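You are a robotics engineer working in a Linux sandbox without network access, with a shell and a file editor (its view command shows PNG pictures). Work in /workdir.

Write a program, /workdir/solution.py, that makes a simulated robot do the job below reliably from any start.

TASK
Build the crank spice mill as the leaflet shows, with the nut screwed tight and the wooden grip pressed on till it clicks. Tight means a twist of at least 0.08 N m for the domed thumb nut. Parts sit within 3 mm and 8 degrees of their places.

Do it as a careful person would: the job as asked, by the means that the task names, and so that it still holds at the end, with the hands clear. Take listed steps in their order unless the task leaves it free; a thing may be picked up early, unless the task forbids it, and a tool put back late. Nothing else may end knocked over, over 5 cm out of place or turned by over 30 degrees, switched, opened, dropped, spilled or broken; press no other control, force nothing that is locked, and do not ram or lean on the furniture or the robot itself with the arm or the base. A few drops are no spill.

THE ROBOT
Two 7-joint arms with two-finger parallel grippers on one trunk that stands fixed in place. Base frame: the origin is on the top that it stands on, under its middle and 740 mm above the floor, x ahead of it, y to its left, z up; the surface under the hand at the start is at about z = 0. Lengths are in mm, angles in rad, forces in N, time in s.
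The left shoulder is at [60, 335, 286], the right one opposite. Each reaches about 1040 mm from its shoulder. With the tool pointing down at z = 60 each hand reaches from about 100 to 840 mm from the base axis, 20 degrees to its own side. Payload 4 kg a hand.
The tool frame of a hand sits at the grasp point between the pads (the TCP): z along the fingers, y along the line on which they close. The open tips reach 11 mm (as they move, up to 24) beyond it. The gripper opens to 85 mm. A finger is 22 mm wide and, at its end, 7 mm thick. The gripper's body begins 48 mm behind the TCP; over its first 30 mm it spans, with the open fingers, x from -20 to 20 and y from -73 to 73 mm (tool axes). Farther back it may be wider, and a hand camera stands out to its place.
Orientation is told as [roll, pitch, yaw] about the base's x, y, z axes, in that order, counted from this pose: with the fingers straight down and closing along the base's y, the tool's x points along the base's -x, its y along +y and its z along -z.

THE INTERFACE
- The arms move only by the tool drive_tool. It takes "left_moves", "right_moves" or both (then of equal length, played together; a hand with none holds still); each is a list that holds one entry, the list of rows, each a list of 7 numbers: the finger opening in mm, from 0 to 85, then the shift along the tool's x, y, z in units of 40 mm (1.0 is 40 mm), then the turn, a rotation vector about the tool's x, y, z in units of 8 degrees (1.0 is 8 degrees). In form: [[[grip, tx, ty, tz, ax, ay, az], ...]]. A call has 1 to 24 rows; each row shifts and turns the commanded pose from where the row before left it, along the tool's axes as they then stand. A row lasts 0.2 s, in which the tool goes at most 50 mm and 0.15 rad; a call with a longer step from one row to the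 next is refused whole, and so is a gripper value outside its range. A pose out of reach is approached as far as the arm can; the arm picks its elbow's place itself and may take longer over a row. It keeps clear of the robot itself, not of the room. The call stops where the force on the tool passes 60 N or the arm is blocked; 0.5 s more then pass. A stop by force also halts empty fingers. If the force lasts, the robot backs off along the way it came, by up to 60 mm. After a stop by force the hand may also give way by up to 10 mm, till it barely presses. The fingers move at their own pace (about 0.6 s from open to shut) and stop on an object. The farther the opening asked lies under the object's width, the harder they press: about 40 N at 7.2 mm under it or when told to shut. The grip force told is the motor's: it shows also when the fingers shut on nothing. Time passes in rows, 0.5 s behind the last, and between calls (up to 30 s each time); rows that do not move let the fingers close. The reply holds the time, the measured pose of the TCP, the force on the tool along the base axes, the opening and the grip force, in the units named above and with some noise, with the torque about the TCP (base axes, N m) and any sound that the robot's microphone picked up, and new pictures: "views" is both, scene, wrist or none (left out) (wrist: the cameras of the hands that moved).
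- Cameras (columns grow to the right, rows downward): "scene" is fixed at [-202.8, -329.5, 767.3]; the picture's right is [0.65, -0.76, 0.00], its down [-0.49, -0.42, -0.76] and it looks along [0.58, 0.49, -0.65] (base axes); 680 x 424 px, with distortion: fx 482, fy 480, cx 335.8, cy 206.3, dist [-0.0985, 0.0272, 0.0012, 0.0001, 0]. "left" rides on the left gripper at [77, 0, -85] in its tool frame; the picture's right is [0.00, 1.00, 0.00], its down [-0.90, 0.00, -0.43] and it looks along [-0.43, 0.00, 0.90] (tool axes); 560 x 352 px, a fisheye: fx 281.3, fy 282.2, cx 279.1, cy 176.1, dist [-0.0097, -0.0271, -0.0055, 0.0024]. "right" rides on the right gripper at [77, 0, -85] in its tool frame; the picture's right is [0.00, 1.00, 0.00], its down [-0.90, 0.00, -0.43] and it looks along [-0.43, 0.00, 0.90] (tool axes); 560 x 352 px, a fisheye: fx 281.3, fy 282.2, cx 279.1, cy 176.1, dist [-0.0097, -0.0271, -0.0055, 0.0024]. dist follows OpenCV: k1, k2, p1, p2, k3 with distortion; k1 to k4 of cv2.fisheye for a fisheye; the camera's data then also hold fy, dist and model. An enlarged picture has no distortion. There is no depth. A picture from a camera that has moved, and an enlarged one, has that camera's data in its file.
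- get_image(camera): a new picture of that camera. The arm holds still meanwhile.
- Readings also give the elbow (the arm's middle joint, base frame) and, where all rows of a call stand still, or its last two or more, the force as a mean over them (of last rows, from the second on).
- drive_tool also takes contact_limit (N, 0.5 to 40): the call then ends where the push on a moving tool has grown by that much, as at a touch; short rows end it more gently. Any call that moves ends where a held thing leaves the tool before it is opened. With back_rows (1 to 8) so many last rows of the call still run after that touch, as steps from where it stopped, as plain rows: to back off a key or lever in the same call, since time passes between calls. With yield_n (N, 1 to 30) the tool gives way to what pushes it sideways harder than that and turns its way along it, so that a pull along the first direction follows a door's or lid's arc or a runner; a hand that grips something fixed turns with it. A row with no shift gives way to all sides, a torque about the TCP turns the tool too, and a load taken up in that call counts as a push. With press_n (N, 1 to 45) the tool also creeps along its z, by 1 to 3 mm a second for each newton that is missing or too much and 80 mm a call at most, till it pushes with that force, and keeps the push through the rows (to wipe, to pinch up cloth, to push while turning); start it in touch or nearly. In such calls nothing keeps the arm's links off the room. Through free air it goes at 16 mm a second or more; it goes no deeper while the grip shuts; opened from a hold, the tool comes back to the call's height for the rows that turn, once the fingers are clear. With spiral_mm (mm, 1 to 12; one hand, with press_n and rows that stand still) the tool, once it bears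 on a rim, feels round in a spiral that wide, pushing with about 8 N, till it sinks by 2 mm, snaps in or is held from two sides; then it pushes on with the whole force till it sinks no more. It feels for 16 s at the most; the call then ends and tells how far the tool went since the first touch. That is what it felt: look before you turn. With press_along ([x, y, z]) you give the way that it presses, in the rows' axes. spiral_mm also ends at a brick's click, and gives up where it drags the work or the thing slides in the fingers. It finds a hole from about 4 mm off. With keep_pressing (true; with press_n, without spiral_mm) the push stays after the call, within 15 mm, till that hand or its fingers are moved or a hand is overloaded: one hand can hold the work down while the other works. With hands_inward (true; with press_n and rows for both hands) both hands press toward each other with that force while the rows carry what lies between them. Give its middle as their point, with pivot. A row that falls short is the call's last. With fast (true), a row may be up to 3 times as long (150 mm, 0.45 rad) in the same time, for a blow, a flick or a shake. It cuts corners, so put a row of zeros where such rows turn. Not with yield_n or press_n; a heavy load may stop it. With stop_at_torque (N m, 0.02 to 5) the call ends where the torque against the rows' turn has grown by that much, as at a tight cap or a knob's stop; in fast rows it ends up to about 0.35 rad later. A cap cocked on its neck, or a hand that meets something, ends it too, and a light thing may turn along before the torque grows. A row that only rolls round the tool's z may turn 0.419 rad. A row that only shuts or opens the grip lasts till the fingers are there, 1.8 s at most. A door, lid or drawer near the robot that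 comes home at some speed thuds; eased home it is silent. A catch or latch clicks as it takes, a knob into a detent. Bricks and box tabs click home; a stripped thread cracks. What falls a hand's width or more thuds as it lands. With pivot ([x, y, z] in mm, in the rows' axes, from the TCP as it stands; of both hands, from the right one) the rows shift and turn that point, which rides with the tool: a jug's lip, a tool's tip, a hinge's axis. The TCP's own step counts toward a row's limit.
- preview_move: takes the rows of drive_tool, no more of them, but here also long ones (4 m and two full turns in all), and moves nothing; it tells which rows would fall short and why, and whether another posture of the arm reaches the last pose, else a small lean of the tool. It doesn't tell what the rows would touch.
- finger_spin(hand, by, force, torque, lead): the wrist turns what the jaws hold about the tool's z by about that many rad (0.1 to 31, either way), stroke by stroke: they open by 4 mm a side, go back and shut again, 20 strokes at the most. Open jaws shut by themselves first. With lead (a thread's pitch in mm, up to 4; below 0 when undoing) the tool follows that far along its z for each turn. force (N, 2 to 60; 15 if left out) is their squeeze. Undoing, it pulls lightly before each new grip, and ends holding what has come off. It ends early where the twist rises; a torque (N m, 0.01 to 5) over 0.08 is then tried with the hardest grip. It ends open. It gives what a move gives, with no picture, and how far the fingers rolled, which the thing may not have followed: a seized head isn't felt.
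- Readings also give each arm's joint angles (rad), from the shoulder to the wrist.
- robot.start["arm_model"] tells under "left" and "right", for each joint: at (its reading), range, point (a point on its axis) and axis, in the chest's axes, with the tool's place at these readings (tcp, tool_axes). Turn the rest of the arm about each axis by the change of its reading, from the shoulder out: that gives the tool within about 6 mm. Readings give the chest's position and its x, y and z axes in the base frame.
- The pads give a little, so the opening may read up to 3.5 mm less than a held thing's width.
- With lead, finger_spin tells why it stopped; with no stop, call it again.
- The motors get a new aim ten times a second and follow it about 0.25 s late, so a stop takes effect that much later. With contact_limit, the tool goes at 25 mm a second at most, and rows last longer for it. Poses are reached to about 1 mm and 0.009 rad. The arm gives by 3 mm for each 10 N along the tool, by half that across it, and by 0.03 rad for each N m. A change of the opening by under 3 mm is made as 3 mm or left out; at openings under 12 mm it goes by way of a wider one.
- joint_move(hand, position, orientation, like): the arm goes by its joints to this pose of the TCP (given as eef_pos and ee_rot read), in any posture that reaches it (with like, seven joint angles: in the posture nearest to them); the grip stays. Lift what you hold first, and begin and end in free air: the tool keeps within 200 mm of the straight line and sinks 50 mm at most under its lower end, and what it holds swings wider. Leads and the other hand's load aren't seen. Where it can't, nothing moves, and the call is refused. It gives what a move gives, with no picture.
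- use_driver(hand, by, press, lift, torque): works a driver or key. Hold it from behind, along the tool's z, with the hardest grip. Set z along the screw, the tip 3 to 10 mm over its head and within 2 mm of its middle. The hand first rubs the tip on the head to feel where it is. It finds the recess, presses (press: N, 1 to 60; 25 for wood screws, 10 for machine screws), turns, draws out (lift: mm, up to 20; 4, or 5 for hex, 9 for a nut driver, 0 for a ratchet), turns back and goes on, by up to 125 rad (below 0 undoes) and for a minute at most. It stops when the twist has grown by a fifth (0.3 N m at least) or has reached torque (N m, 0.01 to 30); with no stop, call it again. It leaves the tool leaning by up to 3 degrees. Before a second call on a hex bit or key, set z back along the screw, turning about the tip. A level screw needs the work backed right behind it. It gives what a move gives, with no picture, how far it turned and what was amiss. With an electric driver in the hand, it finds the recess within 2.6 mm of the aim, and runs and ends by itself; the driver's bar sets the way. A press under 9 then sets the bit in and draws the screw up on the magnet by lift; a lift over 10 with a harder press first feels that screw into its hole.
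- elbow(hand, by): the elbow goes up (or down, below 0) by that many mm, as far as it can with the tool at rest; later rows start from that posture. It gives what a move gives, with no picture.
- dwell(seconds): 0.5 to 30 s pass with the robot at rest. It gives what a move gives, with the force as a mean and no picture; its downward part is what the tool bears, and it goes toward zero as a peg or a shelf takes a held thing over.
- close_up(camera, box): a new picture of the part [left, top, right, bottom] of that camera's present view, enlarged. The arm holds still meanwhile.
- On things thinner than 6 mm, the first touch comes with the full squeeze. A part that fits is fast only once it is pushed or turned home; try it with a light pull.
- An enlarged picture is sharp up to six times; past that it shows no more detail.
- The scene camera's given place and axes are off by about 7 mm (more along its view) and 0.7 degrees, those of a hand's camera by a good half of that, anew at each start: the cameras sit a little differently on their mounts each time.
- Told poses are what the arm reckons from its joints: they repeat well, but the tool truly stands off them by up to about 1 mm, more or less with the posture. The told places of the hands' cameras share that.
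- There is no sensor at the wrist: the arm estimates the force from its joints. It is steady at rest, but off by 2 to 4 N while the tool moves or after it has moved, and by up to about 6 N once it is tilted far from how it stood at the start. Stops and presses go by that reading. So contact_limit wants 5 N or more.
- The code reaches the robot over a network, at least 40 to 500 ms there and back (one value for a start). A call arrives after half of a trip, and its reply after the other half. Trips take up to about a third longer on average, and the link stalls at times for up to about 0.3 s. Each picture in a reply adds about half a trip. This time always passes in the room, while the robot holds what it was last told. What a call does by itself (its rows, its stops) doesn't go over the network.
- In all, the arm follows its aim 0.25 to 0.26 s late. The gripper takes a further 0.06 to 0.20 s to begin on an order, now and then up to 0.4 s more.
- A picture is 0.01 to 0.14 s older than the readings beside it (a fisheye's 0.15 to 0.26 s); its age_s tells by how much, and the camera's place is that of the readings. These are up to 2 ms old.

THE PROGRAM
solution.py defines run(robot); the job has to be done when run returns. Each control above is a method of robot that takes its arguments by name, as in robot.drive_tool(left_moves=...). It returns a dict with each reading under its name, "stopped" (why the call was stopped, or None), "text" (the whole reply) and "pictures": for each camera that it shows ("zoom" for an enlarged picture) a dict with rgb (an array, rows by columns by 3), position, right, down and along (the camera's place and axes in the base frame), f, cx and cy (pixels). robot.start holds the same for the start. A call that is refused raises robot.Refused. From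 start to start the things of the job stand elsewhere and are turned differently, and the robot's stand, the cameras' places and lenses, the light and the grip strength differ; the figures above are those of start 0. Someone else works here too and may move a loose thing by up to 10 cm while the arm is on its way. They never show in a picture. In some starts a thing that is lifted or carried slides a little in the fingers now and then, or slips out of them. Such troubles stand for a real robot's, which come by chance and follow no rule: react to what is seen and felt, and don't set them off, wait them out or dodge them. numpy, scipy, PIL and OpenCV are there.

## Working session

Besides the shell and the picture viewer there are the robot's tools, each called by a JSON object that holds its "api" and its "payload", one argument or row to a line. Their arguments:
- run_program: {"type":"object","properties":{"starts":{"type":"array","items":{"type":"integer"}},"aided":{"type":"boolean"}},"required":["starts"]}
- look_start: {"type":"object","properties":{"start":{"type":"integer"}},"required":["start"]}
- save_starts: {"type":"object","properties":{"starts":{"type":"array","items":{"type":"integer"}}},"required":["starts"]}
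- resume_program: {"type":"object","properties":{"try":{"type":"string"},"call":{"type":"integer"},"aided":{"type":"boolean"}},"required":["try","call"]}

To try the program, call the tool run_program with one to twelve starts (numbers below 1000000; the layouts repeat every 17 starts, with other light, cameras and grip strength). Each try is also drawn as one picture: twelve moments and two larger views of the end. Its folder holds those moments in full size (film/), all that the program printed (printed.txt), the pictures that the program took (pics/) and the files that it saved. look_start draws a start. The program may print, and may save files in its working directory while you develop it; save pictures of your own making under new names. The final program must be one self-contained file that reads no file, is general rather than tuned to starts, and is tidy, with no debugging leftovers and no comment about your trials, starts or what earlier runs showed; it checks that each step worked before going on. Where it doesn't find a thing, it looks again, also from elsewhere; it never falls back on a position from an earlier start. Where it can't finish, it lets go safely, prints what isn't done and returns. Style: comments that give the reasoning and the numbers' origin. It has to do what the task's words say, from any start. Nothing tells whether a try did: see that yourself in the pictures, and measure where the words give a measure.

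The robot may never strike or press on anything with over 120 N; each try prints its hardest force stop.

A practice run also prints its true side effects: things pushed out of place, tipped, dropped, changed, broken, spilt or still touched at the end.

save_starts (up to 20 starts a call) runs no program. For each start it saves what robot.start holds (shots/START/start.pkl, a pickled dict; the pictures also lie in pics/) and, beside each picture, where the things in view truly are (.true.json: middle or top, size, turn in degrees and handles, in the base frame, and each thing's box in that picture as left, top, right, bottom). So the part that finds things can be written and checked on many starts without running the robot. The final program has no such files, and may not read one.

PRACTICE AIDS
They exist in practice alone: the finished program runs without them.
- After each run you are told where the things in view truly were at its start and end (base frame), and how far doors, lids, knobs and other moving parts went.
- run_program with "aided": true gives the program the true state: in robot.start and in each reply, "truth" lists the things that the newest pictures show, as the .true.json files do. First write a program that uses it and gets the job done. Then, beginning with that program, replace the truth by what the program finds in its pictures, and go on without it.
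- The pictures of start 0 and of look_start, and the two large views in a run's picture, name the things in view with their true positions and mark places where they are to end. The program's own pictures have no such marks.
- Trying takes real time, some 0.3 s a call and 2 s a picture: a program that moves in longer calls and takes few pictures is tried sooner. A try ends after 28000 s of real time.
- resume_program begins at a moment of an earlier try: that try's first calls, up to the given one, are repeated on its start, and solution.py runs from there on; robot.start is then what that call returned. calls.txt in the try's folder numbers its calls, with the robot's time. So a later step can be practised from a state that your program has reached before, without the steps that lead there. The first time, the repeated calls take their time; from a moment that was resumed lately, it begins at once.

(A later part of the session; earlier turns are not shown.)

{"api": "run_program", "payload": {
  "starts": [162,163,164,165,166,167,168,169,170,171,172,173],
  "aided": false
}}

```text
start 162: the program ran to its end; ended at 1452 s after 656 calls; force stops 0; side effects: none; picture: runs/062_start162/film.png
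truly, at the start (base frame, mm): mill body middle [376.0, -83.0, 43.0], turned -9.0 degrees; grounds drawer middle [296.0, 80.0, 24.0], turned -90.0 degrees; ring burr middle [134.0, 55.0, 15.0], turned 151.0 degrees; burr spindle middle [476.0, 80.0, 78.0], turned -90.0 degrees; brass hopper middle [406.0, 180.0, 29.0], turned -90.0 degrees; hopper cover middle [257.0, -305.0, 17.0], turned -89.0 degrees; spacer collar middle [362.0, -278.0, 10.0], turned -89.0 degrees; setting ring middle [363.0, -333.0, 9.0], turned -89.0 degrees; crank arm middle [499.0, -379.0, 22.0], turned 10.0 degrees; domed thumb nut middle [364.0, -391.0, 14.0], turned -89.0 degrees; crank grip middle [249.0, -407.0, 21.0], turned -79.0 degrees; leaflet middle [636.0, -110.0, 133.0], turned -90.0 degrees; crank tray middle [338.0, -334.0, 7.0], turned -89.0 degrees; burr tray middle [376.0, 130.0, 8.0], turned -90.0 degrees
truly, at the end (base frame, mm): mill body middle [399.0, -91.0, 43.0], turned -90.0 degrees; grounds drawer middle [379.0, -90.0, 32.0], turned -90.0 degrees; ring burr middle [399.0, -92.0, 83.0], turned 76.0 degrees; burr spindle middle [399.0, -91.0, 125.0], turned -2.0 degrees; brass hopper middle [399.0, -92.0, 111.0], turned -149.0 degrees; hopper cover middle [399.0, -91.0, 143.0], turned -149.0 degrees; spacer collar middle [399.0, -91.0, 162.0], turned 36.0 degrees; setting ring middle [399.0, -91.0, 174.0], turned 42.0 degrees; crank arm middle [398.0, -130.0, 187.0], turned -92.0 degrees; domed thumb nut middle [399.0, -91.0, 197.0], turned -118.0 degrees; crank grip middle [397.0, -170.0, 194.0], turned 157.0 degrees; crank tray middle [338.0, -334.0, 7.0], turned -89.0 degrees
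done: look over the bench
done: stand the body ready
done: slide the drawer in
done: put the ring burr on
done: put the spindle on
done: put the hopper on
done: put the cover on
done: put the collar on
done: put the setting ring on
done: put the crank on
done: screw the nut tight
done: press the grip on
done: point the crank
the mill is built

start 163: the program ran to its end; ended at 1557 s after 643 calls; force stops 0; side effects: none; picture: runs/062_start163/film.png
truly, at the start (base frame, mm): mill body middle [411.0, -142.0, 43.0], turned 25.0 degrees; grounds drawer middle [269.0, 60.0, 24.0], turned -81.0 degrees; ring burr middle [229.0, 147.0, 19.0], turned -157.0 degrees; burr spindle middle [446.0, 88.0, 78.0], turned -81.0 degrees; brass hopper middle [361.0, 176.0, 29.0], turned -81.0 degrees; hopper cover middle [292.0, -306.0, 17.0], turned -17.0 degrees; spacer collar middle [383.0, -298.0, 10.0], turned -88.0 degrees; setting ring middle [385.0, -353.0, 9.0], turned -88.0 degrees; crank arm middle [507.0, -422.0, 24.0], turned -38.0 degrees; domed thumb nut middle [386.0, -411.0, 14.0], turned -88.0 degrees; crank grip middle [237.0, -405.0, 21.0], turned 21.0 degrees; leaflet middle [632.0, -129.0, 133.0], turned -92.0 degrees; crank tray middle [360.0, -354.0, 7.0], turned -88.0 degrees; burr tray middle [340.0, 122.0, 8.0], turned -81.0 degrees
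truly, at the end (base frame, mm): mill body middle [401.0, -141.0, 43.0], turned -91.0 degrees; grounds drawer middle [381.0, -140.0, 32.0], turned -91.0 degrees; ring burr middle [400.0, -142.0, 83.0], turned 135.0 degrees; burr spindle middle [401.0, -141.0, 125.0], turned -2.0 degrees; brass hopper middle [401.0, -141.0, 111.0], turned -111.0 degrees; hopper cover middle [401.0, -141.0, 143.0], turned -17.0 degrees; setting ring middle [401.0, -142.0, 174.0], turned -125.0 degrees; crank arm middle [401.0, -181.0, 187.0], turned -91.0 degrees; domed thumb nut middle [401.0, -142.0, 197.0], turned 58.0 degrees; crank grip middle [400.0, -221.0, 194.0], turned -85.0 degrees; crank tray middle [360.0, -354.0, 7.0], turned -88.0 degrees
done: look over the bench
done: stand the body ready
done: slide the drawer in
done: put the ring burr on
done: put the spindle on
done: put the hopper on
done: put the cover on
done: put the collar on
done: put the setting ring on
done: put the crank on
done: screw the nut tight
done: press the grip on
done: point the crank
the mill is built

start 164: the program ran to its end; ended at 1817 s after 733 calls; force stops 0; side effects: none; picture: runs/062_start164/film.png
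truly, at the start (base frame, mm): mill body middle [371.0, 91.0, 43.0], turned 79.0 degrees; grounds drawer middle [196.0, 282.0, 24.0], turned -97.0 degrees; ring burr middle [199.0, 387.0, 19.0], turned -97.0 degrees; burr spindle middle [375.0, 260.0, 78.0], turned -97.0 degrees; brass hopper middle [318.0, 367.0, 29.0], turned -97.0 degrees; hopper cover middle [234.0, -135.0, 17.0], turned -166.0 degrees; spacer collar middle [351.0, -130.0, 10.0], turned -90.0 degrees; setting ring middle [351.0, -185.0, 9.0], turned -90.0 degrees; crank arm middle [366.0, -70.0, 12.0], turned -5.0 degrees; domed thumb nut middle [351.0, -243.0, 14.0], turned -90.0 degrees; crank grip middle [156.0, -237.0, 17.0], turned 105.0 degrees; leaflet middle [586.0, 40.0, 133.0], turned -90.0 degrees; crank tray middle [326.0, -185.0, 7.0], turned -90.0 degrees; burr tray middle [282.0, 321.0, 8.0], turned -97.0 degrees
truly, at the end (base frame, mm): mill body middle [392.0, 92.0, 43.0], turned -91.0 degrees; grounds drawer middle [372.0, 92.0, 32.0], turned -91.0 degrees; burr spindle middle [392.0, 92.0, 125.0], turned 176.0 degrees; brass hopper middle [391.0, 92.0, 111.0], turned 53.0 degrees; hopper cover middle [392.0, 92.0, 143.0], turned -15.0 degrees; spacer collar middle [392.0, 92.0, 162.0], turned -143.0 degrees; setting ring middle [392.0, 92.0, 174.0], turned 30.0 degrees; crank arm middle [391.0, 52.0, 187.0], turned -93.0 degrees; domed thumb nut middle [393.0, 91.0, 197.0], turned -142.0 degrees; crank grip middle [388.0, 12.0, 194.0], turned 51.0 degrees; crank tray middle [326.0, -184.0, 7.0], turned -90.0 degrees; burr tray middle [282.0, 321.0, 8.0], turned -97.0 degrees
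done: look over the bench
done: stand the body ready
done: slide the drawer in
done: put the ring burr on
done: put the spindle on
done: put the hopper on
done: put the cover on
done: put the collar on
the setting ring is not where it was
done: put the setting ring on
done: put the crank on
done: screw the nut tight
done: press the grip on
done: point the crank
the mill is built

start 165: the program ran to its end; ended at 1496 s after 675 calls; force stops 0; side effects: none; picture: runs/062_start165/film.png
truly, at the start (base frame, mm): mill body middle [330.0, 255.0, 43.0], turned 19.0 degrees; grounds drawer middle [236.0, 423.0, 24.0], turned -85.0 degrees; ring burr middle [203.0, 562.0, 19.0], turned 19.0 degrees; burr spindle middle [415.0, 440.0, 78.0], turned -85.0 degrees; brass hopper middle [336.0, 533.0, 29.0], turned -85.0 degrees; hopper cover middle [236.0, 68.0, 18.0], turned -119.0 degrees; spacer collar middle [351.0, 70.0, 10.0], turned -90.0 degrees; setting ring middle [351.0, 15.0, 9.0], turned -90.0 degrees; crank arm middle [364.0, 130.0, 12.0], turned 176.0 degrees; domed thumb nut middle [351.0, -43.0, 14.0], turned -90.0 degrees; crank grip middle [249.0, -61.0, 21.0], turned 171.0 degrees; crank tray middle [326.0, 15.0, 7.0], turned -90.0 degrees; leaflet middle [590.0, 204.0, 133.0], turned -90.0 degrees; burr tray middle [310.0, 480.0, 8.0], turned -85.0 degrees
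truly, at the end (base frame, mm): mill body middle [392.0, 254.0, 43.0], turned -89.0 degrees; grounds drawer middle [372.0, 253.0, 32.0], turned -89.0 degrees; ring burr middle [392.0, 254.0, 83.0], turned 19.0 degrees; burr spindle middle [393.0, 254.0, 125.0], turned 1.0 degrees; brass hopper middle [392.0, 254.0, 111.0], turned -145.0 degrees; hopper cover middle [393.0, 254.0, 143.0], turned -179.0 degrees; setting ring middle [393.0, 254.0, 174.0], turned -135.0 degrees; crank arm middle [393.0, 215.0, 187.0], turned -89.0 degrees; domed thumb nut middle [393.0, 254.0, 197.0], turned 33.0 degrees; crank grip middle [394.0, 174.0, 194.0], turned 146.0 degrees; burr tray middle [310.0, 480.0, 8.0], turned -85.0 degrees; crank tray middle [326.0, 15.0, 7.0], turned -90.0 degrees
done: look over the bench
done: stand the body ready
done: slide the drawer in
done: put the ring burr on
done: put the spindle on
done: put the hopper on
done: put the cover on
done: put the collar on
done: put the setting ring on
done: put the crank on
done: screw the nut tight
done: press the grip on
done: point the crank
the mill is built

start 166: the program ran to its end; ended at 1445 s after 680 calls; force stops 0; side effects: none; picture: runs/062_start166/film.png
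truly, at the start (base frame, mm): mill body middle [371.0, -116.0, 43.0], turned -132.0 degrees; grounds drawer middle [253.0, 108.0, 24.0], turned -96.0 degrees; ring burr middle [282.0, 243.0, 19.0], turned 43.0 degrees; burr spindle middle [432.0, 88.0, 78.0], turned -96.0 degrees; brass hopper middle [374.0, 195.0, 29.0], turned -96.0 degrees; hopper cover middle [296.0, -305.0, 17.0], turned -90.0 degrees; spacer collar middle [401.0, -280.0, 10.0], turned -90.0 degrees; setting ring middle [401.0, -335.0, 9.0], turned -90.0 degrees; crank arm middle [394.0, -453.0, 12.0], turned -7.0 degrees; domed thumb nut middle [401.0, -393.0, 14.0], turned -90.0 degrees; crank grip middle [269.0, -410.0, 21.0], turned 165.0 degrees; leaflet middle [643.0, -147.0, 133.0], turned -90.0 degrees; crank tray middle [376.0, -335.0, 7.0], turned -90.0 degrees; burr tray middle [338.0, 149.0, 8.0], turned -96.0 degrees
truly, at the end (base frame, mm): mill body middle [402.0, -114.0, 43.0], turned -92.0 degrees; grounds drawer middle [382.0, -113.0, 32.0], turned -92.0 degrees; ring burr middle [401.0, -114.0, 83.0], turned 29.0 degrees; burr spindle middle [402.0, -114.0, 125.0], turned -92.0 degrees; brass hopper middle [401.0, -114.0, 111.0], turned -125.0 degrees; hopper cover middle [401.0, -114.0, 143.0], turned -30.0 degrees; spacer collar middle [402.0, -114.0, 162.0], turned -170.0 degrees; setting ring middle [402.0, -114.0, 174.0], turned 50.0 degrees; crank arm middle [401.0, -153.0, 187.0], turned -92.0 degrees; domed thumb nut middle [402.0, -114.0, 197.0], turned -127.0 degrees; crank grip middle [399.0, -194.0, 194.0], turned 38.0 degrees; crank tray middle [376.0, -335.0, 7.0], turned -90.0 degrees
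done: look over the bench
done: stand the body ready
done: slide the drawer in
done: put the ring burr on
done: put the spindle on
done: put the hopper on
done: put the cover on
done: put the collar on
done: put the setting ring on
done: put the crank on
done: screw the nut tight
done: press the grip on
done: point the crank
the mill is built

start 167: the program ran to its end; ended at 1411 s after 660 calls; force stops 0; side effects: none; picture: runs/062_start167/film.png
truly, at the start (base frame, mm): mill body middle [365.0, -110.0, 43.0], turned -91.0 degrees; grounds drawer middle [259.0, 101.0, 24.0], turned -89.0 degrees; ring burr middle [241.0, 227.0, 19.0], turned -96.0 degrees; burr spindle middle [450.0, 67.0, 78.0], turned -95.0 degrees; brass hopper middle [390.0, 173.0, 29.0], turned -95.0 degrees; hopper cover middle [303.0, -336.0, 17.0], turned 101.0 degrees; spacer collar middle [401.0, -280.0, 10.0], turned -90.0 degrees; setting ring middle [401.0, -335.0, 9.0], turned -90.0 degrees; crank arm middle [397.0, -433.0, 24.0], turned 1.0 degrees; domed thumb nut middle [401.0, -393.0, 14.0], turned -90.0 degrees; crank grip middle [170.0, -342.0, 17.0], turned -121.0 degrees; leaflet middle [636.0, -110.0, 133.0], turned -90.0 degrees; crank tray middle [376.0, -335.0, 7.0], turned -90.0 degrees; burr tray middle [355.0, 126.0, 8.0], turned -95.0 degrees
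truly, at the end (base frame, mm): mill body middle [399.0, -110.0, 43.0], turned -90.0 degrees; grounds drawer middle [380.0, -110.0, 32.0], turned -90.0 degrees; ring burr middle [399.0, -111.0, 83.0], turned -169.0 degrees; burr spindle middle [399.0, -111.0, 125.0], turned 87.0 degrees; brass hopper middle [399.0, -111.0, 111.0], turned -110.0 degrees; hopper cover middle [399.0, -111.0, 143.0], turned 176.0 degrees; setting ring middle [399.0, -112.0, 174.0], turned 42.0 degrees; crank arm middle [398.0, -151.0, 187.0], turned -92.0 degrees; domed thumb nut middle [399.0, -112.0, 197.0], turned -172.0 degrees; crank grip middle [396.0, -191.0, 194.0], turned -81.0 degrees; crank tray middle [376.0, -335.0, 7.0], turned -90.0 degrees
done: look over the bench
done: stand the body ready
done: slide the drawer in
done: put the ring burr on
done: put the spindle on
done: put the hopper on
done: put the cover on
done: put the collar on
done: put the setting ring on
done: put the crank on
done: screw the nut tight
done: press the grip on
done: point the crank
the mill is built

start 168: the program ran to its end; ended at 1426 s after 681 calls; force stops 0; side effects: none; picture: runs/062_start168/film.png
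truly, at the start (base frame, mm): mill body middle [318.0, 90.0, 43.0], turned -180.0 degrees; grounds drawer middle [253.0, 296.0, 24.0], turned -96.0 degrees; ring burr middle [255.0, 401.0, 19.0], turned -96.0 degrees; burr spindle middle [432.0, 275.0, 78.0], turned -96.0 degrees; brass hopper middle [374.0, 383.0, 29.0], turned -96.0 degrees; hopper cover middle [296.0, -105.0, 17.0], turned -90.0 degrees; spacer collar middle [401.0, -80.0, 10.0], turned -90.0 degrees; setting ring middle [401.0, -135.0, 9.0], turned -90.0 degrees; crank arm middle [405.0, -120.0, 26.0], turned 134.0 degrees; domed thumb nut middle [401.0, -193.0, 14.0], turned -90.0 degrees; crank grip middle [180.0, -112.0, 17.0], turned 15.0 degrees; burr tray middle [338.0, 336.0, 8.0], turned -96.0 degrees; crank tray middle [376.0, -135.0, 7.0], turned -90.0 degrees; leaflet middle [647.0, 110.0, 133.0], turned -90.0 degrees
truly, at the end (base frame, mm): mill body middle [403.0, 90.0, 43.0], turned -90.0 degrees; grounds drawer middle [383.0, 90.0, 32.0], turned -90.0 degrees; ring burr middle [402.0, 91.0, 83.0], turned 145.0 degrees; burr spindle middle [402.0, 91.0, 125.0], turned 177.0 degrees; brass hopper middle [402.0, 91.0, 111.0], turned -127.0 degrees; hopper cover middle [402.0, 92.0, 143.0], turned 29.0 degrees; spacer collar middle [402.0, 91.0, 162.0], turned -85.0 degrees; setting ring middle [402.0, 92.0, 174.0], turned 6.0 degrees; crank arm middle [400.0, 52.0, 187.0], turned -93.0 degrees; domed thumb nut middle [402.0, 92.0, 197.0], turned 38.0 degrees; crank grip middle [398.0, 12.0, 195.0], turned -22.0 degrees; burr tray middle [338.0, 336.0, 8.0], turned -96.0 degrees; crank tray middle [376.0, -135.0, 7.0], turned -90.0 degrees
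done: look over the bench
done: stand the body ready
done: slide the drawer in
done: put the ring burr on
done: put the spindle on
done: put the hopper on
done: put the cover on
done: put the collar on
done: put the setting ring on
done: put the crank on
done: screw the nut tight
done: press the grip on
done: point the crank
the mill is built

start 169: the program ran to its end; ended at 1368 s after 634 calls; force stops 0; side effects: none; picture: runs/062_start169/film.png
truly, at the start (base frame, mm): mill body middle [314.0, -89.0, 43.0], turned 131.0 degrees; grounds drawer middle [242.0, 101.0, 24.0], turned -88.0 degrees; ring burr middle [199.0, 200.0, 19.0], turned 59.0 degrees; burr spindle middle [421.0, 107.0, 78.0], turned -88.0 degrees; brass hopper middle [348.0, 204.0, 29.0], turned -88.0 degrees; hopper cover middle [206.0, -343.0, 17.0], turned -84.0 degrees; spacer collar middle [308.0, -306.0, 10.0], turned -84.0 degrees; setting ring middle [314.0, -361.0, 9.0], turned -84.0 degrees; crank arm middle [379.0, -384.0, 25.0], turned 124.0 degrees; domed thumb nut middle [320.0, -418.0, 14.0], turned -84.0 degrees; crank grip middle [169.0, -429.0, 21.0], turned -69.0 degrees; leaflet middle [595.0, -131.0, 133.0], turned -90.0 degrees; burr tray middle [320.0, 153.0, 8.0], turned -88.0 degrees; crank tray middle [289.0, -364.0, 7.0], turned -84.0 degrees
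truly, at the end (base frame, mm): mill body middle [400.0, -92.0, 43.0], turned -89.0 degrees; grounds drawer middle [380.0, -93.0, 32.0], turned -89.0 degrees; ring burr middle [400.0, -92.0, 83.0], turned 59.0 degrees; burr spindle middle [401.0, -92.0, 125.0], turned -180.0 degrees; brass hopper middle [400.0, -92.0, 111.0], turned -87.0 degrees; hopper cover middle [401.0, -92.0, 143.0], turned -99.0 degrees; spacer collar middle [400.0, -93.0, 162.0], turned -103.0 degrees; setting ring middle [401.0, -92.0, 174.0], turned -116.0 degrees; crank arm middle [402.0, -132.0, 187.0], turned -89.0 degrees; domed thumb nut middle [401.0, -93.0, 197.0], turned -97.0 degrees; crank grip middle [403.0, -172.0, 194.0], turned 114.0 degrees; crank tray middle [289.0, -364.0, 7.0], turned -84.0 degrees
done: look over the bench
done: stand the body ready
done: slide the drawer in
done: put the ring burr on
done: put the spindle on
done: put the hopper on
done: put the cover on
done: put the collar on
done: put the setting ring on
done: put the crank on
done: screw the nut tight
done: press the grip on
done: point the crank
the mill is built

start 170: the program ran to its end; ended at 1650 s after 769 calls; force stops 0; side effects: none; picture: runs/062_start170/film.png
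truly, at the start (base frame, mm): mill body middle [433.0, 171.0, 43.0], turned -81.0 degrees; grounds drawer middle [266.0, 397.0, 24.0], turned -94.0 degrees; ring burr middle [274.0, 538.0, 19.0], turned 164.0 degrees; burr spindle middle [445.0, 384.0, 78.0], turned -94.0 degrees; brass hopper middle [383.0, 489.0, 29.0], turned -94.0 degrees; hopper cover middle [260.0, 6.0, 17.0], turned -94.0 degrees; spacer collar middle [367.0, 25.0, 10.0], turned -94.0 degrees; setting ring middle [363.0, -30.0, 9.0], turned -94.0 degrees; crank arm middle [490.0, -120.0, 22.0], turned -68.0 degrees; domed thumb nut middle [360.0, -88.0, 14.0], turned -94.0 degrees; crank grip middle [226.0, -95.0, 21.0], turned -46.0 degrees; crank tray middle [338.0, -29.0, 7.0], turned -94.0 degrees; burr tray middle [349.0, 441.0, 8.0], turned -94.0 degrees; leaflet middle [624.0, 164.0, 133.0], turned -90.0 degrees
truly, at the end (base frame, mm): mill body middle [409.0, 230.0, 43.0], turned -79.0 degrees; grounds drawer middle [389.0, 226.0, 32.0], turned -79.0 degrees; burr spindle middle [409.0, 230.0, 125.0], turned -80.0 degrees; brass hopper middle [409.0, 229.0, 111.0], turned -96.0 degrees; hopper cover middle [408.0, 230.0, 143.0], turned -139.0 degrees; spacer collar middle [408.0, 230.0, 162.0], turned -39.0 degrees; setting ring middle [408.0, 230.0, 174.0], turned 143.0 degrees; crank arm middle [416.0, 192.0, 187.0], turned -79.0 degrees; domed thumb nut middle [408.0, 230.0, 197.0], turned 39.0 degrees; crank grip middle [423.0, 152.0, 195.0], turned 31.0 degrees; burr tray middle [349.0, 441.0, 8.0], turned -94.0 degrees; crank tray middle [338.0, -29.0, 7.0], turned -94.0 degrees
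trouble: the pictures of the body don't agree
done: look over the bench
done: stand the body ready
done: slide the drawer in
trouble: the ring burr catches 3.5 mm over its seat
done: put the ring burr on
done: put the spindle on
done: put the hopper on
done: put the cover on
the collar is not where it was
done: put the collar on
done: put the setting ring on
done: put the crank on
done: screw the nut tight
done: press the grip on
done: point the crank
the mill is built

start 171: the program ran to its end; ended at 1355 s after 641 calls; force stops 0; side effects: none; picture: runs/062_start171/film.png
truly, at the start (base frame, mm): mill body middle [353.0, -101.0, 43.0], turned 40.0 degrees; grounds drawer middle [254.0, 119.0, 24.0], turned -97.0 degrees; ring burr middle [266.0, 237.0, 19.0], turned -159.0 degrees; burr spindle middle [433.0, 96.0, 78.0], turned -97.0 degrees; brass hopper middle [376.0, 204.0, 29.0], turned -97.0 degrees; hopper cover middle [240.0, -328.0, 17.0], turned -86.0 degrees; spacer collar middle [343.0, -296.0, 10.0], turned -86.0 degrees; setting ring middle [347.0, -350.0, 9.0], turned -86.0 degrees; crank arm middle [448.0, -292.0, 20.0], turned -96.0 degrees; domed thumb nut middle [352.0, -408.0, 14.0], turned -86.0 degrees; crank grip middle [223.0, -413.0, 21.0], turned 115.0 degrees; crank tray middle [322.0, -352.0, 7.0], turned -86.0 degrees; leaflet middle [640.0, -128.0, 133.0], turned -88.0 degrees; burr tray middle [340.0, 159.0, 8.0], turned -97.0 degrees
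truly, at the end (base frame, mm): mill body middle [401.0, -102.0, 43.0], turned -89.0 degrees; grounds drawer middle [381.0, -102.0, 32.0], turned -89.0 degrees; ring burr middle [400.0, -102.0, 83.0], turned -179.0 degrees; burr spindle middle [400.0, -103.0, 125.0], turned 1.0 degrees; brass hopper middle [401.0, -102.0, 111.0], turned -159.0 degrees; hopper cover middle [400.0, -103.0, 143.0], turned -71.0 degrees; spacer collar middle [400.0, -103.0, 162.0], turned 13.0 degrees; setting ring middle [400.0, -103.0, 174.0], turned -155.0 degrees; crank arm middle [401.0, -142.0, 187.0], turned -88.0 degrees; domed thumb nut middle [400.0, -103.0, 197.0], turned 16.0 degrees; crank grip middle [403.0, -182.0, 194.0], turned -23.0 degrees; crank tray middle [322.0, -352.0, 7.0], turned -86.0 degrees
done: look over the bench
done: stand the body ready
done: slide the drawer in
done: put the ring burr on
done: put the spindle on
done: put the hopper on
done: put the cover on
done: put the collar on
done: put the setting ring on
done: put the crank on
done: screw the nut tight
done: press the grip on
done: point the crank
the mill is built

start 172: the program ran to its end; ended at 1357 s after 636 calls; force stops 0; side effects: none; picture: runs/062_start172/film.png
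truly, at the start (base frame, mm): mill body middle [370.0, -104.0, 43.0], turned -83.0 degrees; grounds drawer middle [287.0, 122.0, 24.0], turned -179.0 degrees; ring burr middle [149.0, 154.0, 15.0], turned -180.0 degrees; burr spindle middle [476.0, 80.0, 78.0], turned -90.0 degrees; brass hopper middle [406.0, 180.0, 29.0], turned -90.0 degrees; hopper cover middle [274.0, -316.0, 18.0], turned -88.0 degrees; spacer collar middle [401.0, -280.0, 10.0], turned -90.0 degrees; setting ring middle [401.0, -335.0, 9.0], turned -90.0 degrees; crank arm middle [511.0, -448.0, 12.0], turned 2.0 degrees; domed thumb nut middle [401.0, -393.0, 14.0], turned -90.0 degrees; crank grip middle [193.0, -397.0, 17.0], turned 105.0 degrees; crank tray middle [376.0, -335.0, 7.0], turned -90.0 degrees; leaflet middle [642.0, -111.0, 133.0], turned -91.0 degrees; burr tray middle [376.0, 130.0, 8.0], turned -90.0 degrees
truly, at the end (base frame, mm): mill body middle [369.0, -103.0, 43.0], turned -84.0 degrees; grounds drawer middle [349.0, -105.0, 32.0], turned -84.0 degrees; ring burr middle [369.0, -104.0, 83.0], turned 105.0 degrees; burr spindle middle [370.0, -103.0, 125.0], turned 96.0 degrees; brass hopper middle [370.0, -104.0, 111.0], turned -90.0 degrees; hopper cover middle [369.0, -103.0, 143.0], turned -57.0 degrees; spacer collar middle [369.0, -104.0, 163.0], turned 10.0 degrees; setting ring middle [369.0, -104.0, 174.0], turned 44.0 degrees; crank arm middle [374.0, -143.0, 187.0], turned -83.0 degrees; domed thumb nut middle [370.0, -104.0, 197.0], turned -116.0 degrees; crank grip middle [379.0, -183.0, 194.0], turned -55.0 degrees; crank tray middle [376.0, -335.0, 7.0], turned -90.0 degrees
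done: look over the bench
done: stand the body ready
done: slide the drawer in
done: put the ring burr on
done: put the spindle on
done: put the hopper on
done: put the cover on
done: put the collar on
done: put the setting ring on
done: put the crank on
done: screw the nut tight
done: press the grip on
done: point the crank
the mill is built

start 173: the program ran to its end; ended at 1547 s after 633 calls; force stops 0; side effects: none; picture: runs/062_start173/film.png
truly, at the start (base frame, mm): mill body middle [440.0, -132.0, 43.0], turned -73.0 degrees; grounds drawer middle [251.0, 50.0, 24.0], turned -93.0 degrees; ring burr middle [247.0, 155.0, 19.0], turned -93.0 degrees; burr spindle middle [431.0, 39.0, 78.0], turned -93.0 degrees; brass hopper middle [367.0, 143.0, 29.0], turned -93.0 degrees; hopper cover middle [305.0, -312.0, 17.0], turned -36.0 degrees; spacer collar middle [401.0, -280.0, 10.0], turned -90.0 degrees; setting ring middle [401.0, -335.0, 9.0], turned -90.0 degrees; crank arm middle [489.0, -314.0, 25.0], turned -84.0 degrees; domed thumb nut middle [401.0, -393.0, 14.0], turned -90.0 degrees; crank grip middle [207.0, -342.0, 17.0], turned -165.0 degrees; crank tray middle [376.0, -335.0, 7.0], turned -90.0 degrees; leaflet middle [636.0, -110.0, 133.0], turned -90.0 degrees; burr tray middle [334.0, 95.0, 8.0], turned -93.0 degrees
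truly, at the end (base frame, mm): mill body middle [401.0, -130.0, 43.0], turned -91.0 degrees; grounds drawer middle [381.0, -129.0, 32.0], turned -91.0 degrees; ring burr middle [400.0, -129.0, 83.0], turned -151.0 degrees; burr spindle middle [400.0, -130.0, 125.0], turned 89.0 degrees; brass hopper middle [401.0, -129.0, 111.0], turned -111.0 degrees; hopper cover middle [401.0, -130.0, 143.0], turned -51.0 degrees; setting ring middle [400.0, -131.0, 174.0], turned 39.0 degrees; crank arm middle [400.0, -170.0, 187.0], turned -90.0 degrees; domed thumb nut middle [400.0, -131.0, 197.0], turned -123.0 degrees; crank grip middle [400.0, -210.0, 194.0], turned 98.0 degrees; crank tray middle [376.0, -335.0, 7.0], turned -90.0 degrees
done: look over the bench
done: stand the body ready
done: slide the drawer in
done: put the ring burr on
done: put the spindle on
done: put the hopper on
done: put the cover on
trouble: the collar is not where it was measured
the collar is not where it was
done: put the collar on
done: put the setting ring on
done: put the crank on
done: screw the nut tight
done: press the grip on
done: point the crank
the mill is built
```

View /workdir/runs/062_start170/film.png

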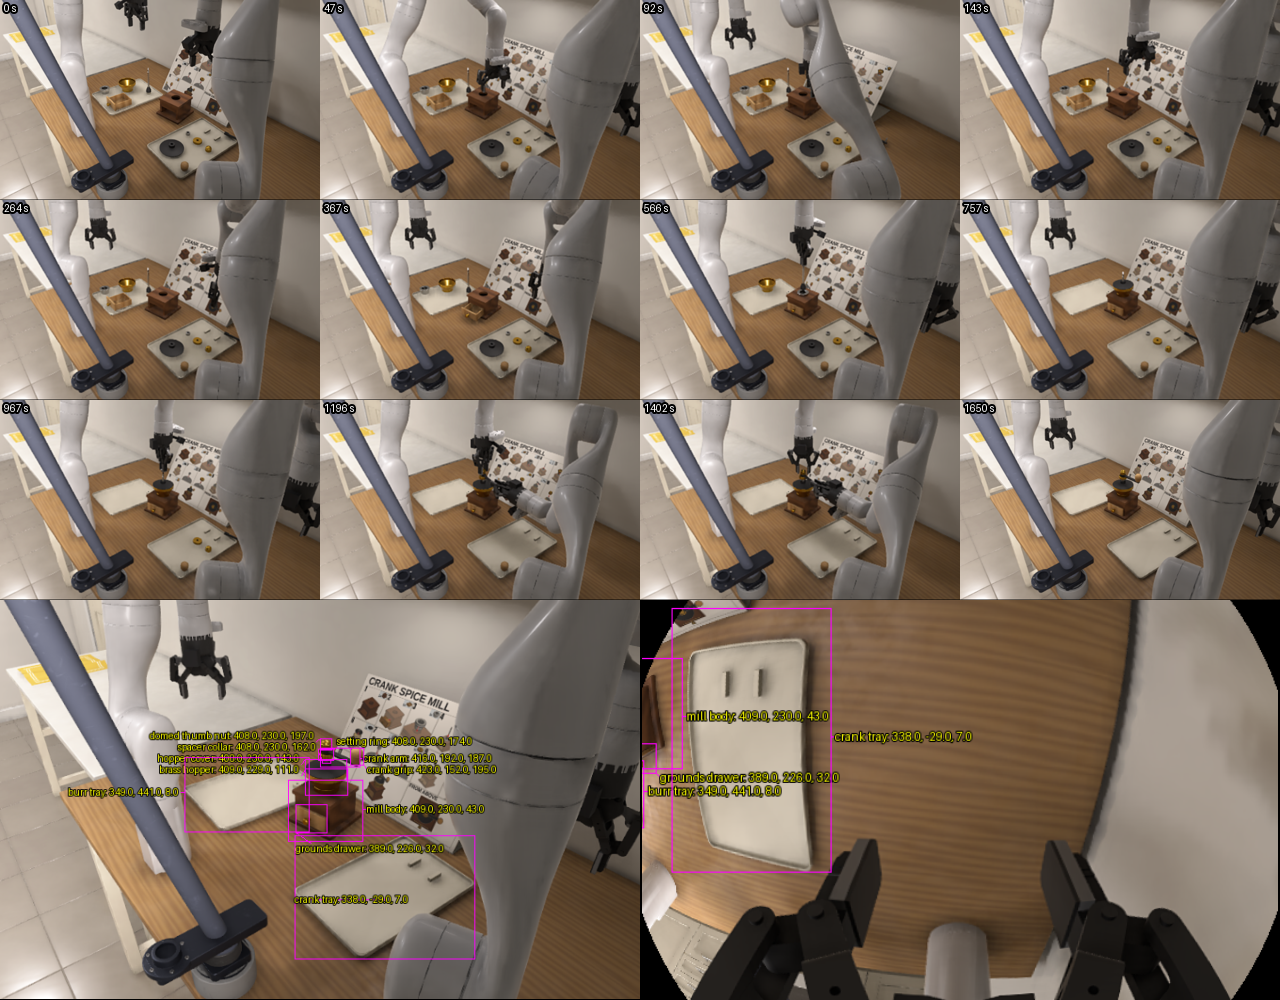

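```bash
cd /workdir; cp solution.py dev/final_062.txt; ls runs/062_start170 runs/062_start170/film; sed -n '/def screw_nut_on/,$p' dev/p9d_builder.py
```

```text
runs/062_start170:
calls.txt
film
film.png
pics
printed.txt
solution.py

runs/062_start170/film:
00_0s.png
01_47s.png
02_92s.png
03_143s.png
04_264s.png
05_367s.png
06_566s.png
07_757s.png
08_967s.png
09_1196s.png
10_1402s.png
11_1650s.png
    def screw_nut_on(self):
        """One hand turns the nut, while the other's open fingers keep the crank from turning."""
        driver, helper = self.driver, self.helper
        bearing = self.sight_crank(tight=False)
        if "nut" in self.built and not self.inspect("nut", self.places["nut"], driver):
            self.note_fall("nut")
        if "nut" in self.built:
            self.take_nut(driver, 0.0)
        else:
            self.put_on("nut")
            self.built.append("nut")
        self.places["nut"], driver.load, driver.needed = driver.load.frame, None, True
        fork, away = (self.sideways(bearing, radius, 177) for radius in (88, FORK_CLEAR))
        try:
            self.travel(helper, away, 40)
            helper.go(fork, step=10, rest=1)
            helper.settle(fork, within=0.5)
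            helper.jaws(17)
            tight = self.tighten(driver)
        finally:
            if driver.width > NUT_MISSED:  # beside the nut, they would push the mill over
                driver.jaws(PINCHES["nut"][0] + 11)
        driver.go(shifted(driver.aim, 35 * UP), step=10)
        driver.needed = False
        helper.jaws(40)
        helper.go(away, step=10)
        if not tight:
            raise Trouble("the nut didn't get tight")
        self.places["nut"][2, 3] = TIGHT_NUT
        self.shaken = True  # the strokes walk the light mill by 2 or 3 mm

    def tighten(self, arm):
        """Spin the nut down. True once it has stood the torque twice running. Left to itself,
        finger_spin may make strokes that swing the elbow out and drag the light mill about; so
        each call is one short stroke, and the open hand is set back on the axis after it."""
        start, rolled, stops = self.places["nut"][2, 3], 0.0, 0
        over = arm.pose[2, 3] - start
        while stops < 2 and rolled < 70:  # 5.3 mm of thread take about 42 rad
            reply = self.rig.call("finger_spin", hand=arm.side, by=STROKE, force=15,
                                  torque=NUT_TORQUE, lead=THREAD_PITCH)
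            rolled += max(1.0, reply["fingers rolled"])
            stops = stops + 1 if "torque" in (reply["stopped"] or "") else 0
            height = max(TIGHT_NUT, start - THREAD_PITCH * rolled / (2 * np.pi))
            self.places["nut"] = pose(None, self.body[:3, 3] + height * UP)
            arm.aim, arm.opening = arm.pose, arm.width
            if arm.width < NUT_MISSED:
                return False
            back = [pose(tool[:3, :3], self.body[:3, 3] + (height + over) * UP)
                    for tool in arm.roll_to(STROKE / 2)]
            arm.go(*back, rest=1)
            arm.settle(back[-1], within=0.6, tries=3)
        return stops == 2

    def take_nut(self, arm, spin):
        """Grip the nut on the spindle from above, with room in the wrist for a turn."""
        width, height = PINCHES["nut"]
        self.places["nut"] = pose(None, self.places["nut"][:3, 3])
        yaw = arm.easy_yaw(self.body[:3, 3]) - spin / 2
        self.grasp("nut", arm, pinch(height * UP, yaw, 0.0, width), width + 15)

    def press_grip_on(self):
        """Set the grip on the pin. Pressing on it would bend the crank and tip the mill, so
        the helping hand then squeezes grip and crank together, like pliers."""
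        self.sight_crank(tight=True)
        if "grip" not in self.built:
            self.rig.snapped = False
            self.release(self.put_on("grip"))
            self.built.append("grip")
        helper = self.helper
        bearing = heading(self.places["grip"][:3, 3] - self.body[:3, 3])
        # The grip's top is 33 mm over its foot, and the crank's underside 7 mm under that.
        middle = self.places["grip"][2, 3] + (33 - 7) / 2
        roll = min((-np.pi / 2, np.pi / 2),
                   key=lambda roll: helper.strain(self.sideways(bearing, 89, middle, roll)))
        upright, away, pliers = (self.sideways(bearing, radius, middle, angle) for radius, angle
                                 in ((FORK_CLEAR, 0), (FORK_CLEAR, roll), (89, roll)))
        self.travel(helper, upright, 66)
        helper.go(away, rest=1)
        helper.settle(away, within=0.6)
        met = helper.drive(helper.aim @ inverse(away) @ pliers, step=5,
                           contact_limit=TOUCH + 2, rest=1)
        squeezed = helper.width
        if not met:
            helper.settle(pliers, within=0.6)
            helper.jaws(0)
            helper.drive(helper.aim, rest=5)
            squeezed = helper.width
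            helper.jaws(66)
        helper.go(away, step=10)
        helper.go(upright)
        if squeezed < 32:  # crank and grip are 39 mm high together, crank and pin 24
            self.note_fall("grip")
            raise Trouble("the grip is not on its pin")
        if not self.rig.snapped:
            raise Trouble("the grip didn't click")

    def point_crank(self):
        """Turn the crank by the nut, the way that tightens it, to where the leaflet shows it,
        and set the spindle in the middle of its play."""
        arm, bearing = self.driver, self.sight_crank(tight=True)
        spin = wrap(heading(self.body[:3, 0]) - bearing + np.pi - 0.3) - np.pi + 0.3
        self.take_nut(arm, spin)
        held = arm.load.frame
        self.turn_on_axis(arm, spin)
        for name in ("crank", "grip"):
            self.places[name] = arm.load.frame @ inverse(held) @ self.places[name]
        self.release(arm)
        off = wrap(self.sight_crank(tight=True) - heading(self.body[:3, 0]))
        if abs(off) > 0.06:
            raise Trouble(f"the crank points {np.degrees(off):.0f} degrees aside")

    # ---------------------------------------------------------------- the whole job

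    def attempt(self, step):
        """Try a step till it works. True if it did."""
        self.tried.clear()
        for count in range(TRIES):
            try:
                if count:
                    self.recover()
                for arm in self.rig.arms:  # a hold that has failed twice is given up
                    if count == 2 and arm.load and arm.load.name != "spindle":
                        self.bench.upset.add(arm.load.name)  # it may be the wrong way up
                        self.set_down(arm)
                step()
                return True
            except Trouble as trouble:
                print(f"trouble: {trouble}")
                # A hand that still holds its part measures the mill itself at the next try.
                self.shaken |= count > 0 or all(not arm.load or arm.load.lost()
                                                for arm in self.rig.arms)
        return False

    def build(self):
        """Returns the steps that aren't done."""
        steps = {"look over the bench": self.survey, "stand the body ready": self.stand_body,
                 "slide the drawer in": self.slide_drawer_in}
        for name in list(SEATS)[:-2]:
            steps[f"put the {name} on"] = functools.partial(self.stack, name)
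        steps |= {"screw the nut tight": self.screw_nut_on, "press the grip on": self.press_grip_on,
                  "point the crank": self.point_crank}
        undone = list(steps)
        while undone and self.attempt(steps[undone[0]]):
            print(f"done: {undone.pop(0)}")
        return undone

    def let_go(self, arm):
        """Set down what a hand holds: on a free place, or else on whatever lies under it."""
        if arm.load and not self.attempt(lambda: arm.load and self.set_down(arm)) and arm.load:
            self.lower(arm, arm.load.frame[2, 3])
            self.release(arm)

    def finish(self, complete):
        """Leave the hands empty and clear of the work."""
        if not complete:
            self.attempt(self.recover)
            for arm in self.rig.arms:
                self.attempt(functools.partial(self.let_go, arm))
        for arm in self.parks:
            self.attempt(functools.partial(self.park, arm))


def run(robot):
    builder = Builder(robot)
    undone = builder.build()
    builder.finish(complete=not undone)
    print("not done: " + "; ".join(undone) if undone else "the mill is built")
```

```bash
cd /workdir; for d in runs/062_start*; do cmp solution.py $d/solution.py || echo differs $d; done; echo same-check done; grep -n -i -E "#.*(start [0-9]|trial|debug|earlier run|todo|seed|layout)|truth|pickle|open\(|imwrite|import " solution.py; awk 'length>100' solution.py | wc -l; grep -h -v "^done\|is built" runs/062_start*/printed.txt | sort | uniq -c; python3 - <<'E'
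import cv2,glob,numpy as np
ims=[]
for d in sorted(glob.glob('/workdir/runs/062_start*')):
    im=cv2.imread(sorted(glob.glob(d+'/film/11_*'))[0]); im=cv2.resize(im,(420,262),interpolation=cv2.INTER_AREA); cv2.putText(im,d[-3:],(4,250),0,.7,(0,255,255),2); ims.append(im)
cv2.imwrite('/tmp/ends.png',np.vstack([np.hstack(ims[k:k+3]) for k in range(0,12,3)]))
E
```

```text
same-check done
11:import collections
12:import functools
13:import itertools
15:import cv2
16:import numpy as np
17:from scipy.spatial.transform import Rotation
0
      2 the collar is not where it was
      1 the setting ring is not where it was
      1 trouble: the collar is not where it was measured
      1 trouble: the pictures of the body don't agree
      1 trouble: the ring burr catches 3.5 mm over its seat
```

View /tmp/ends.png

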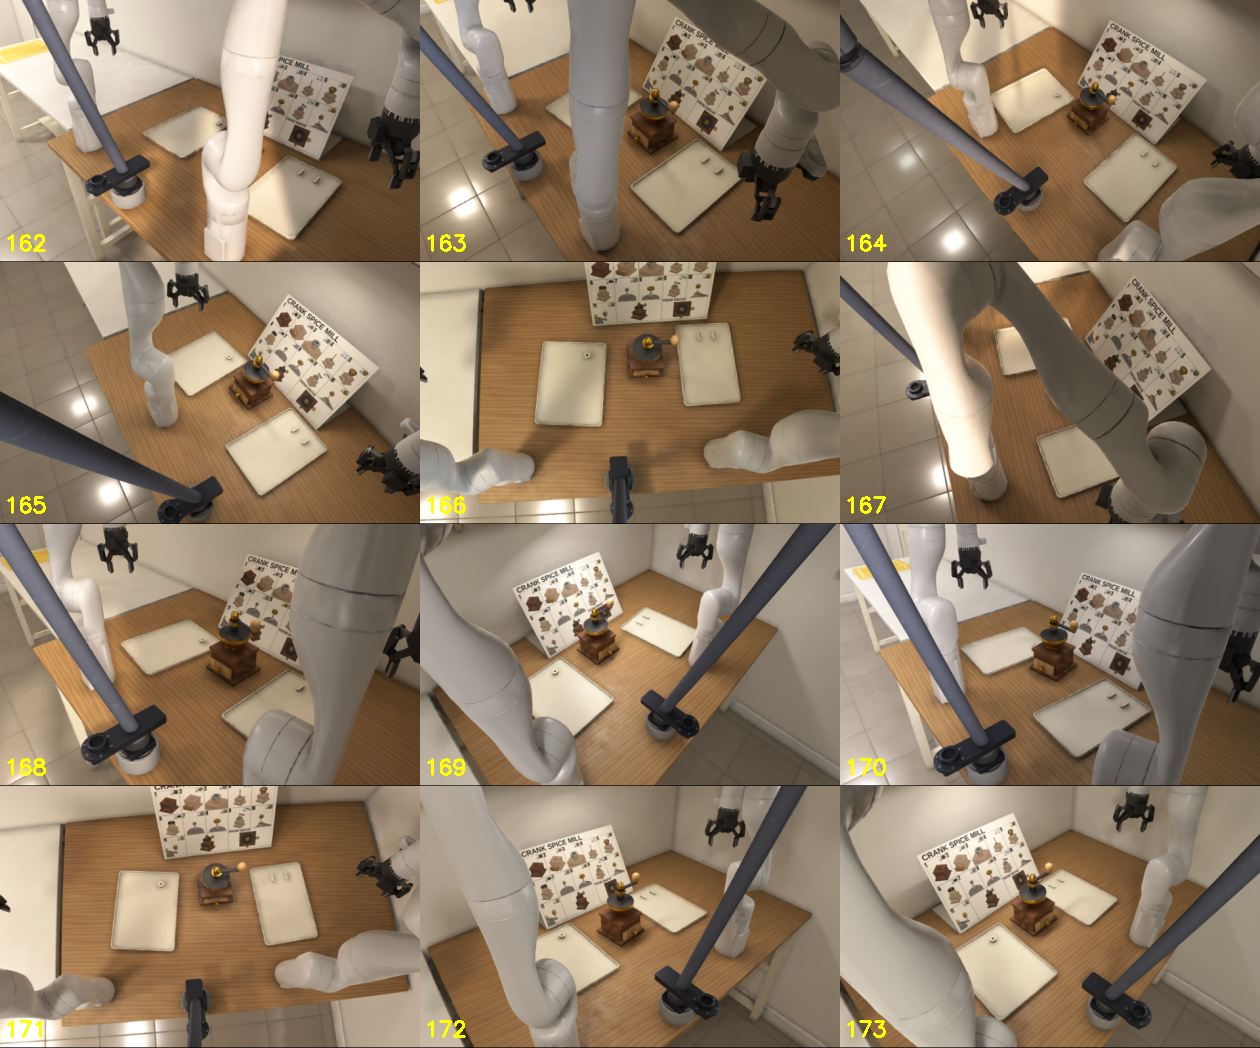

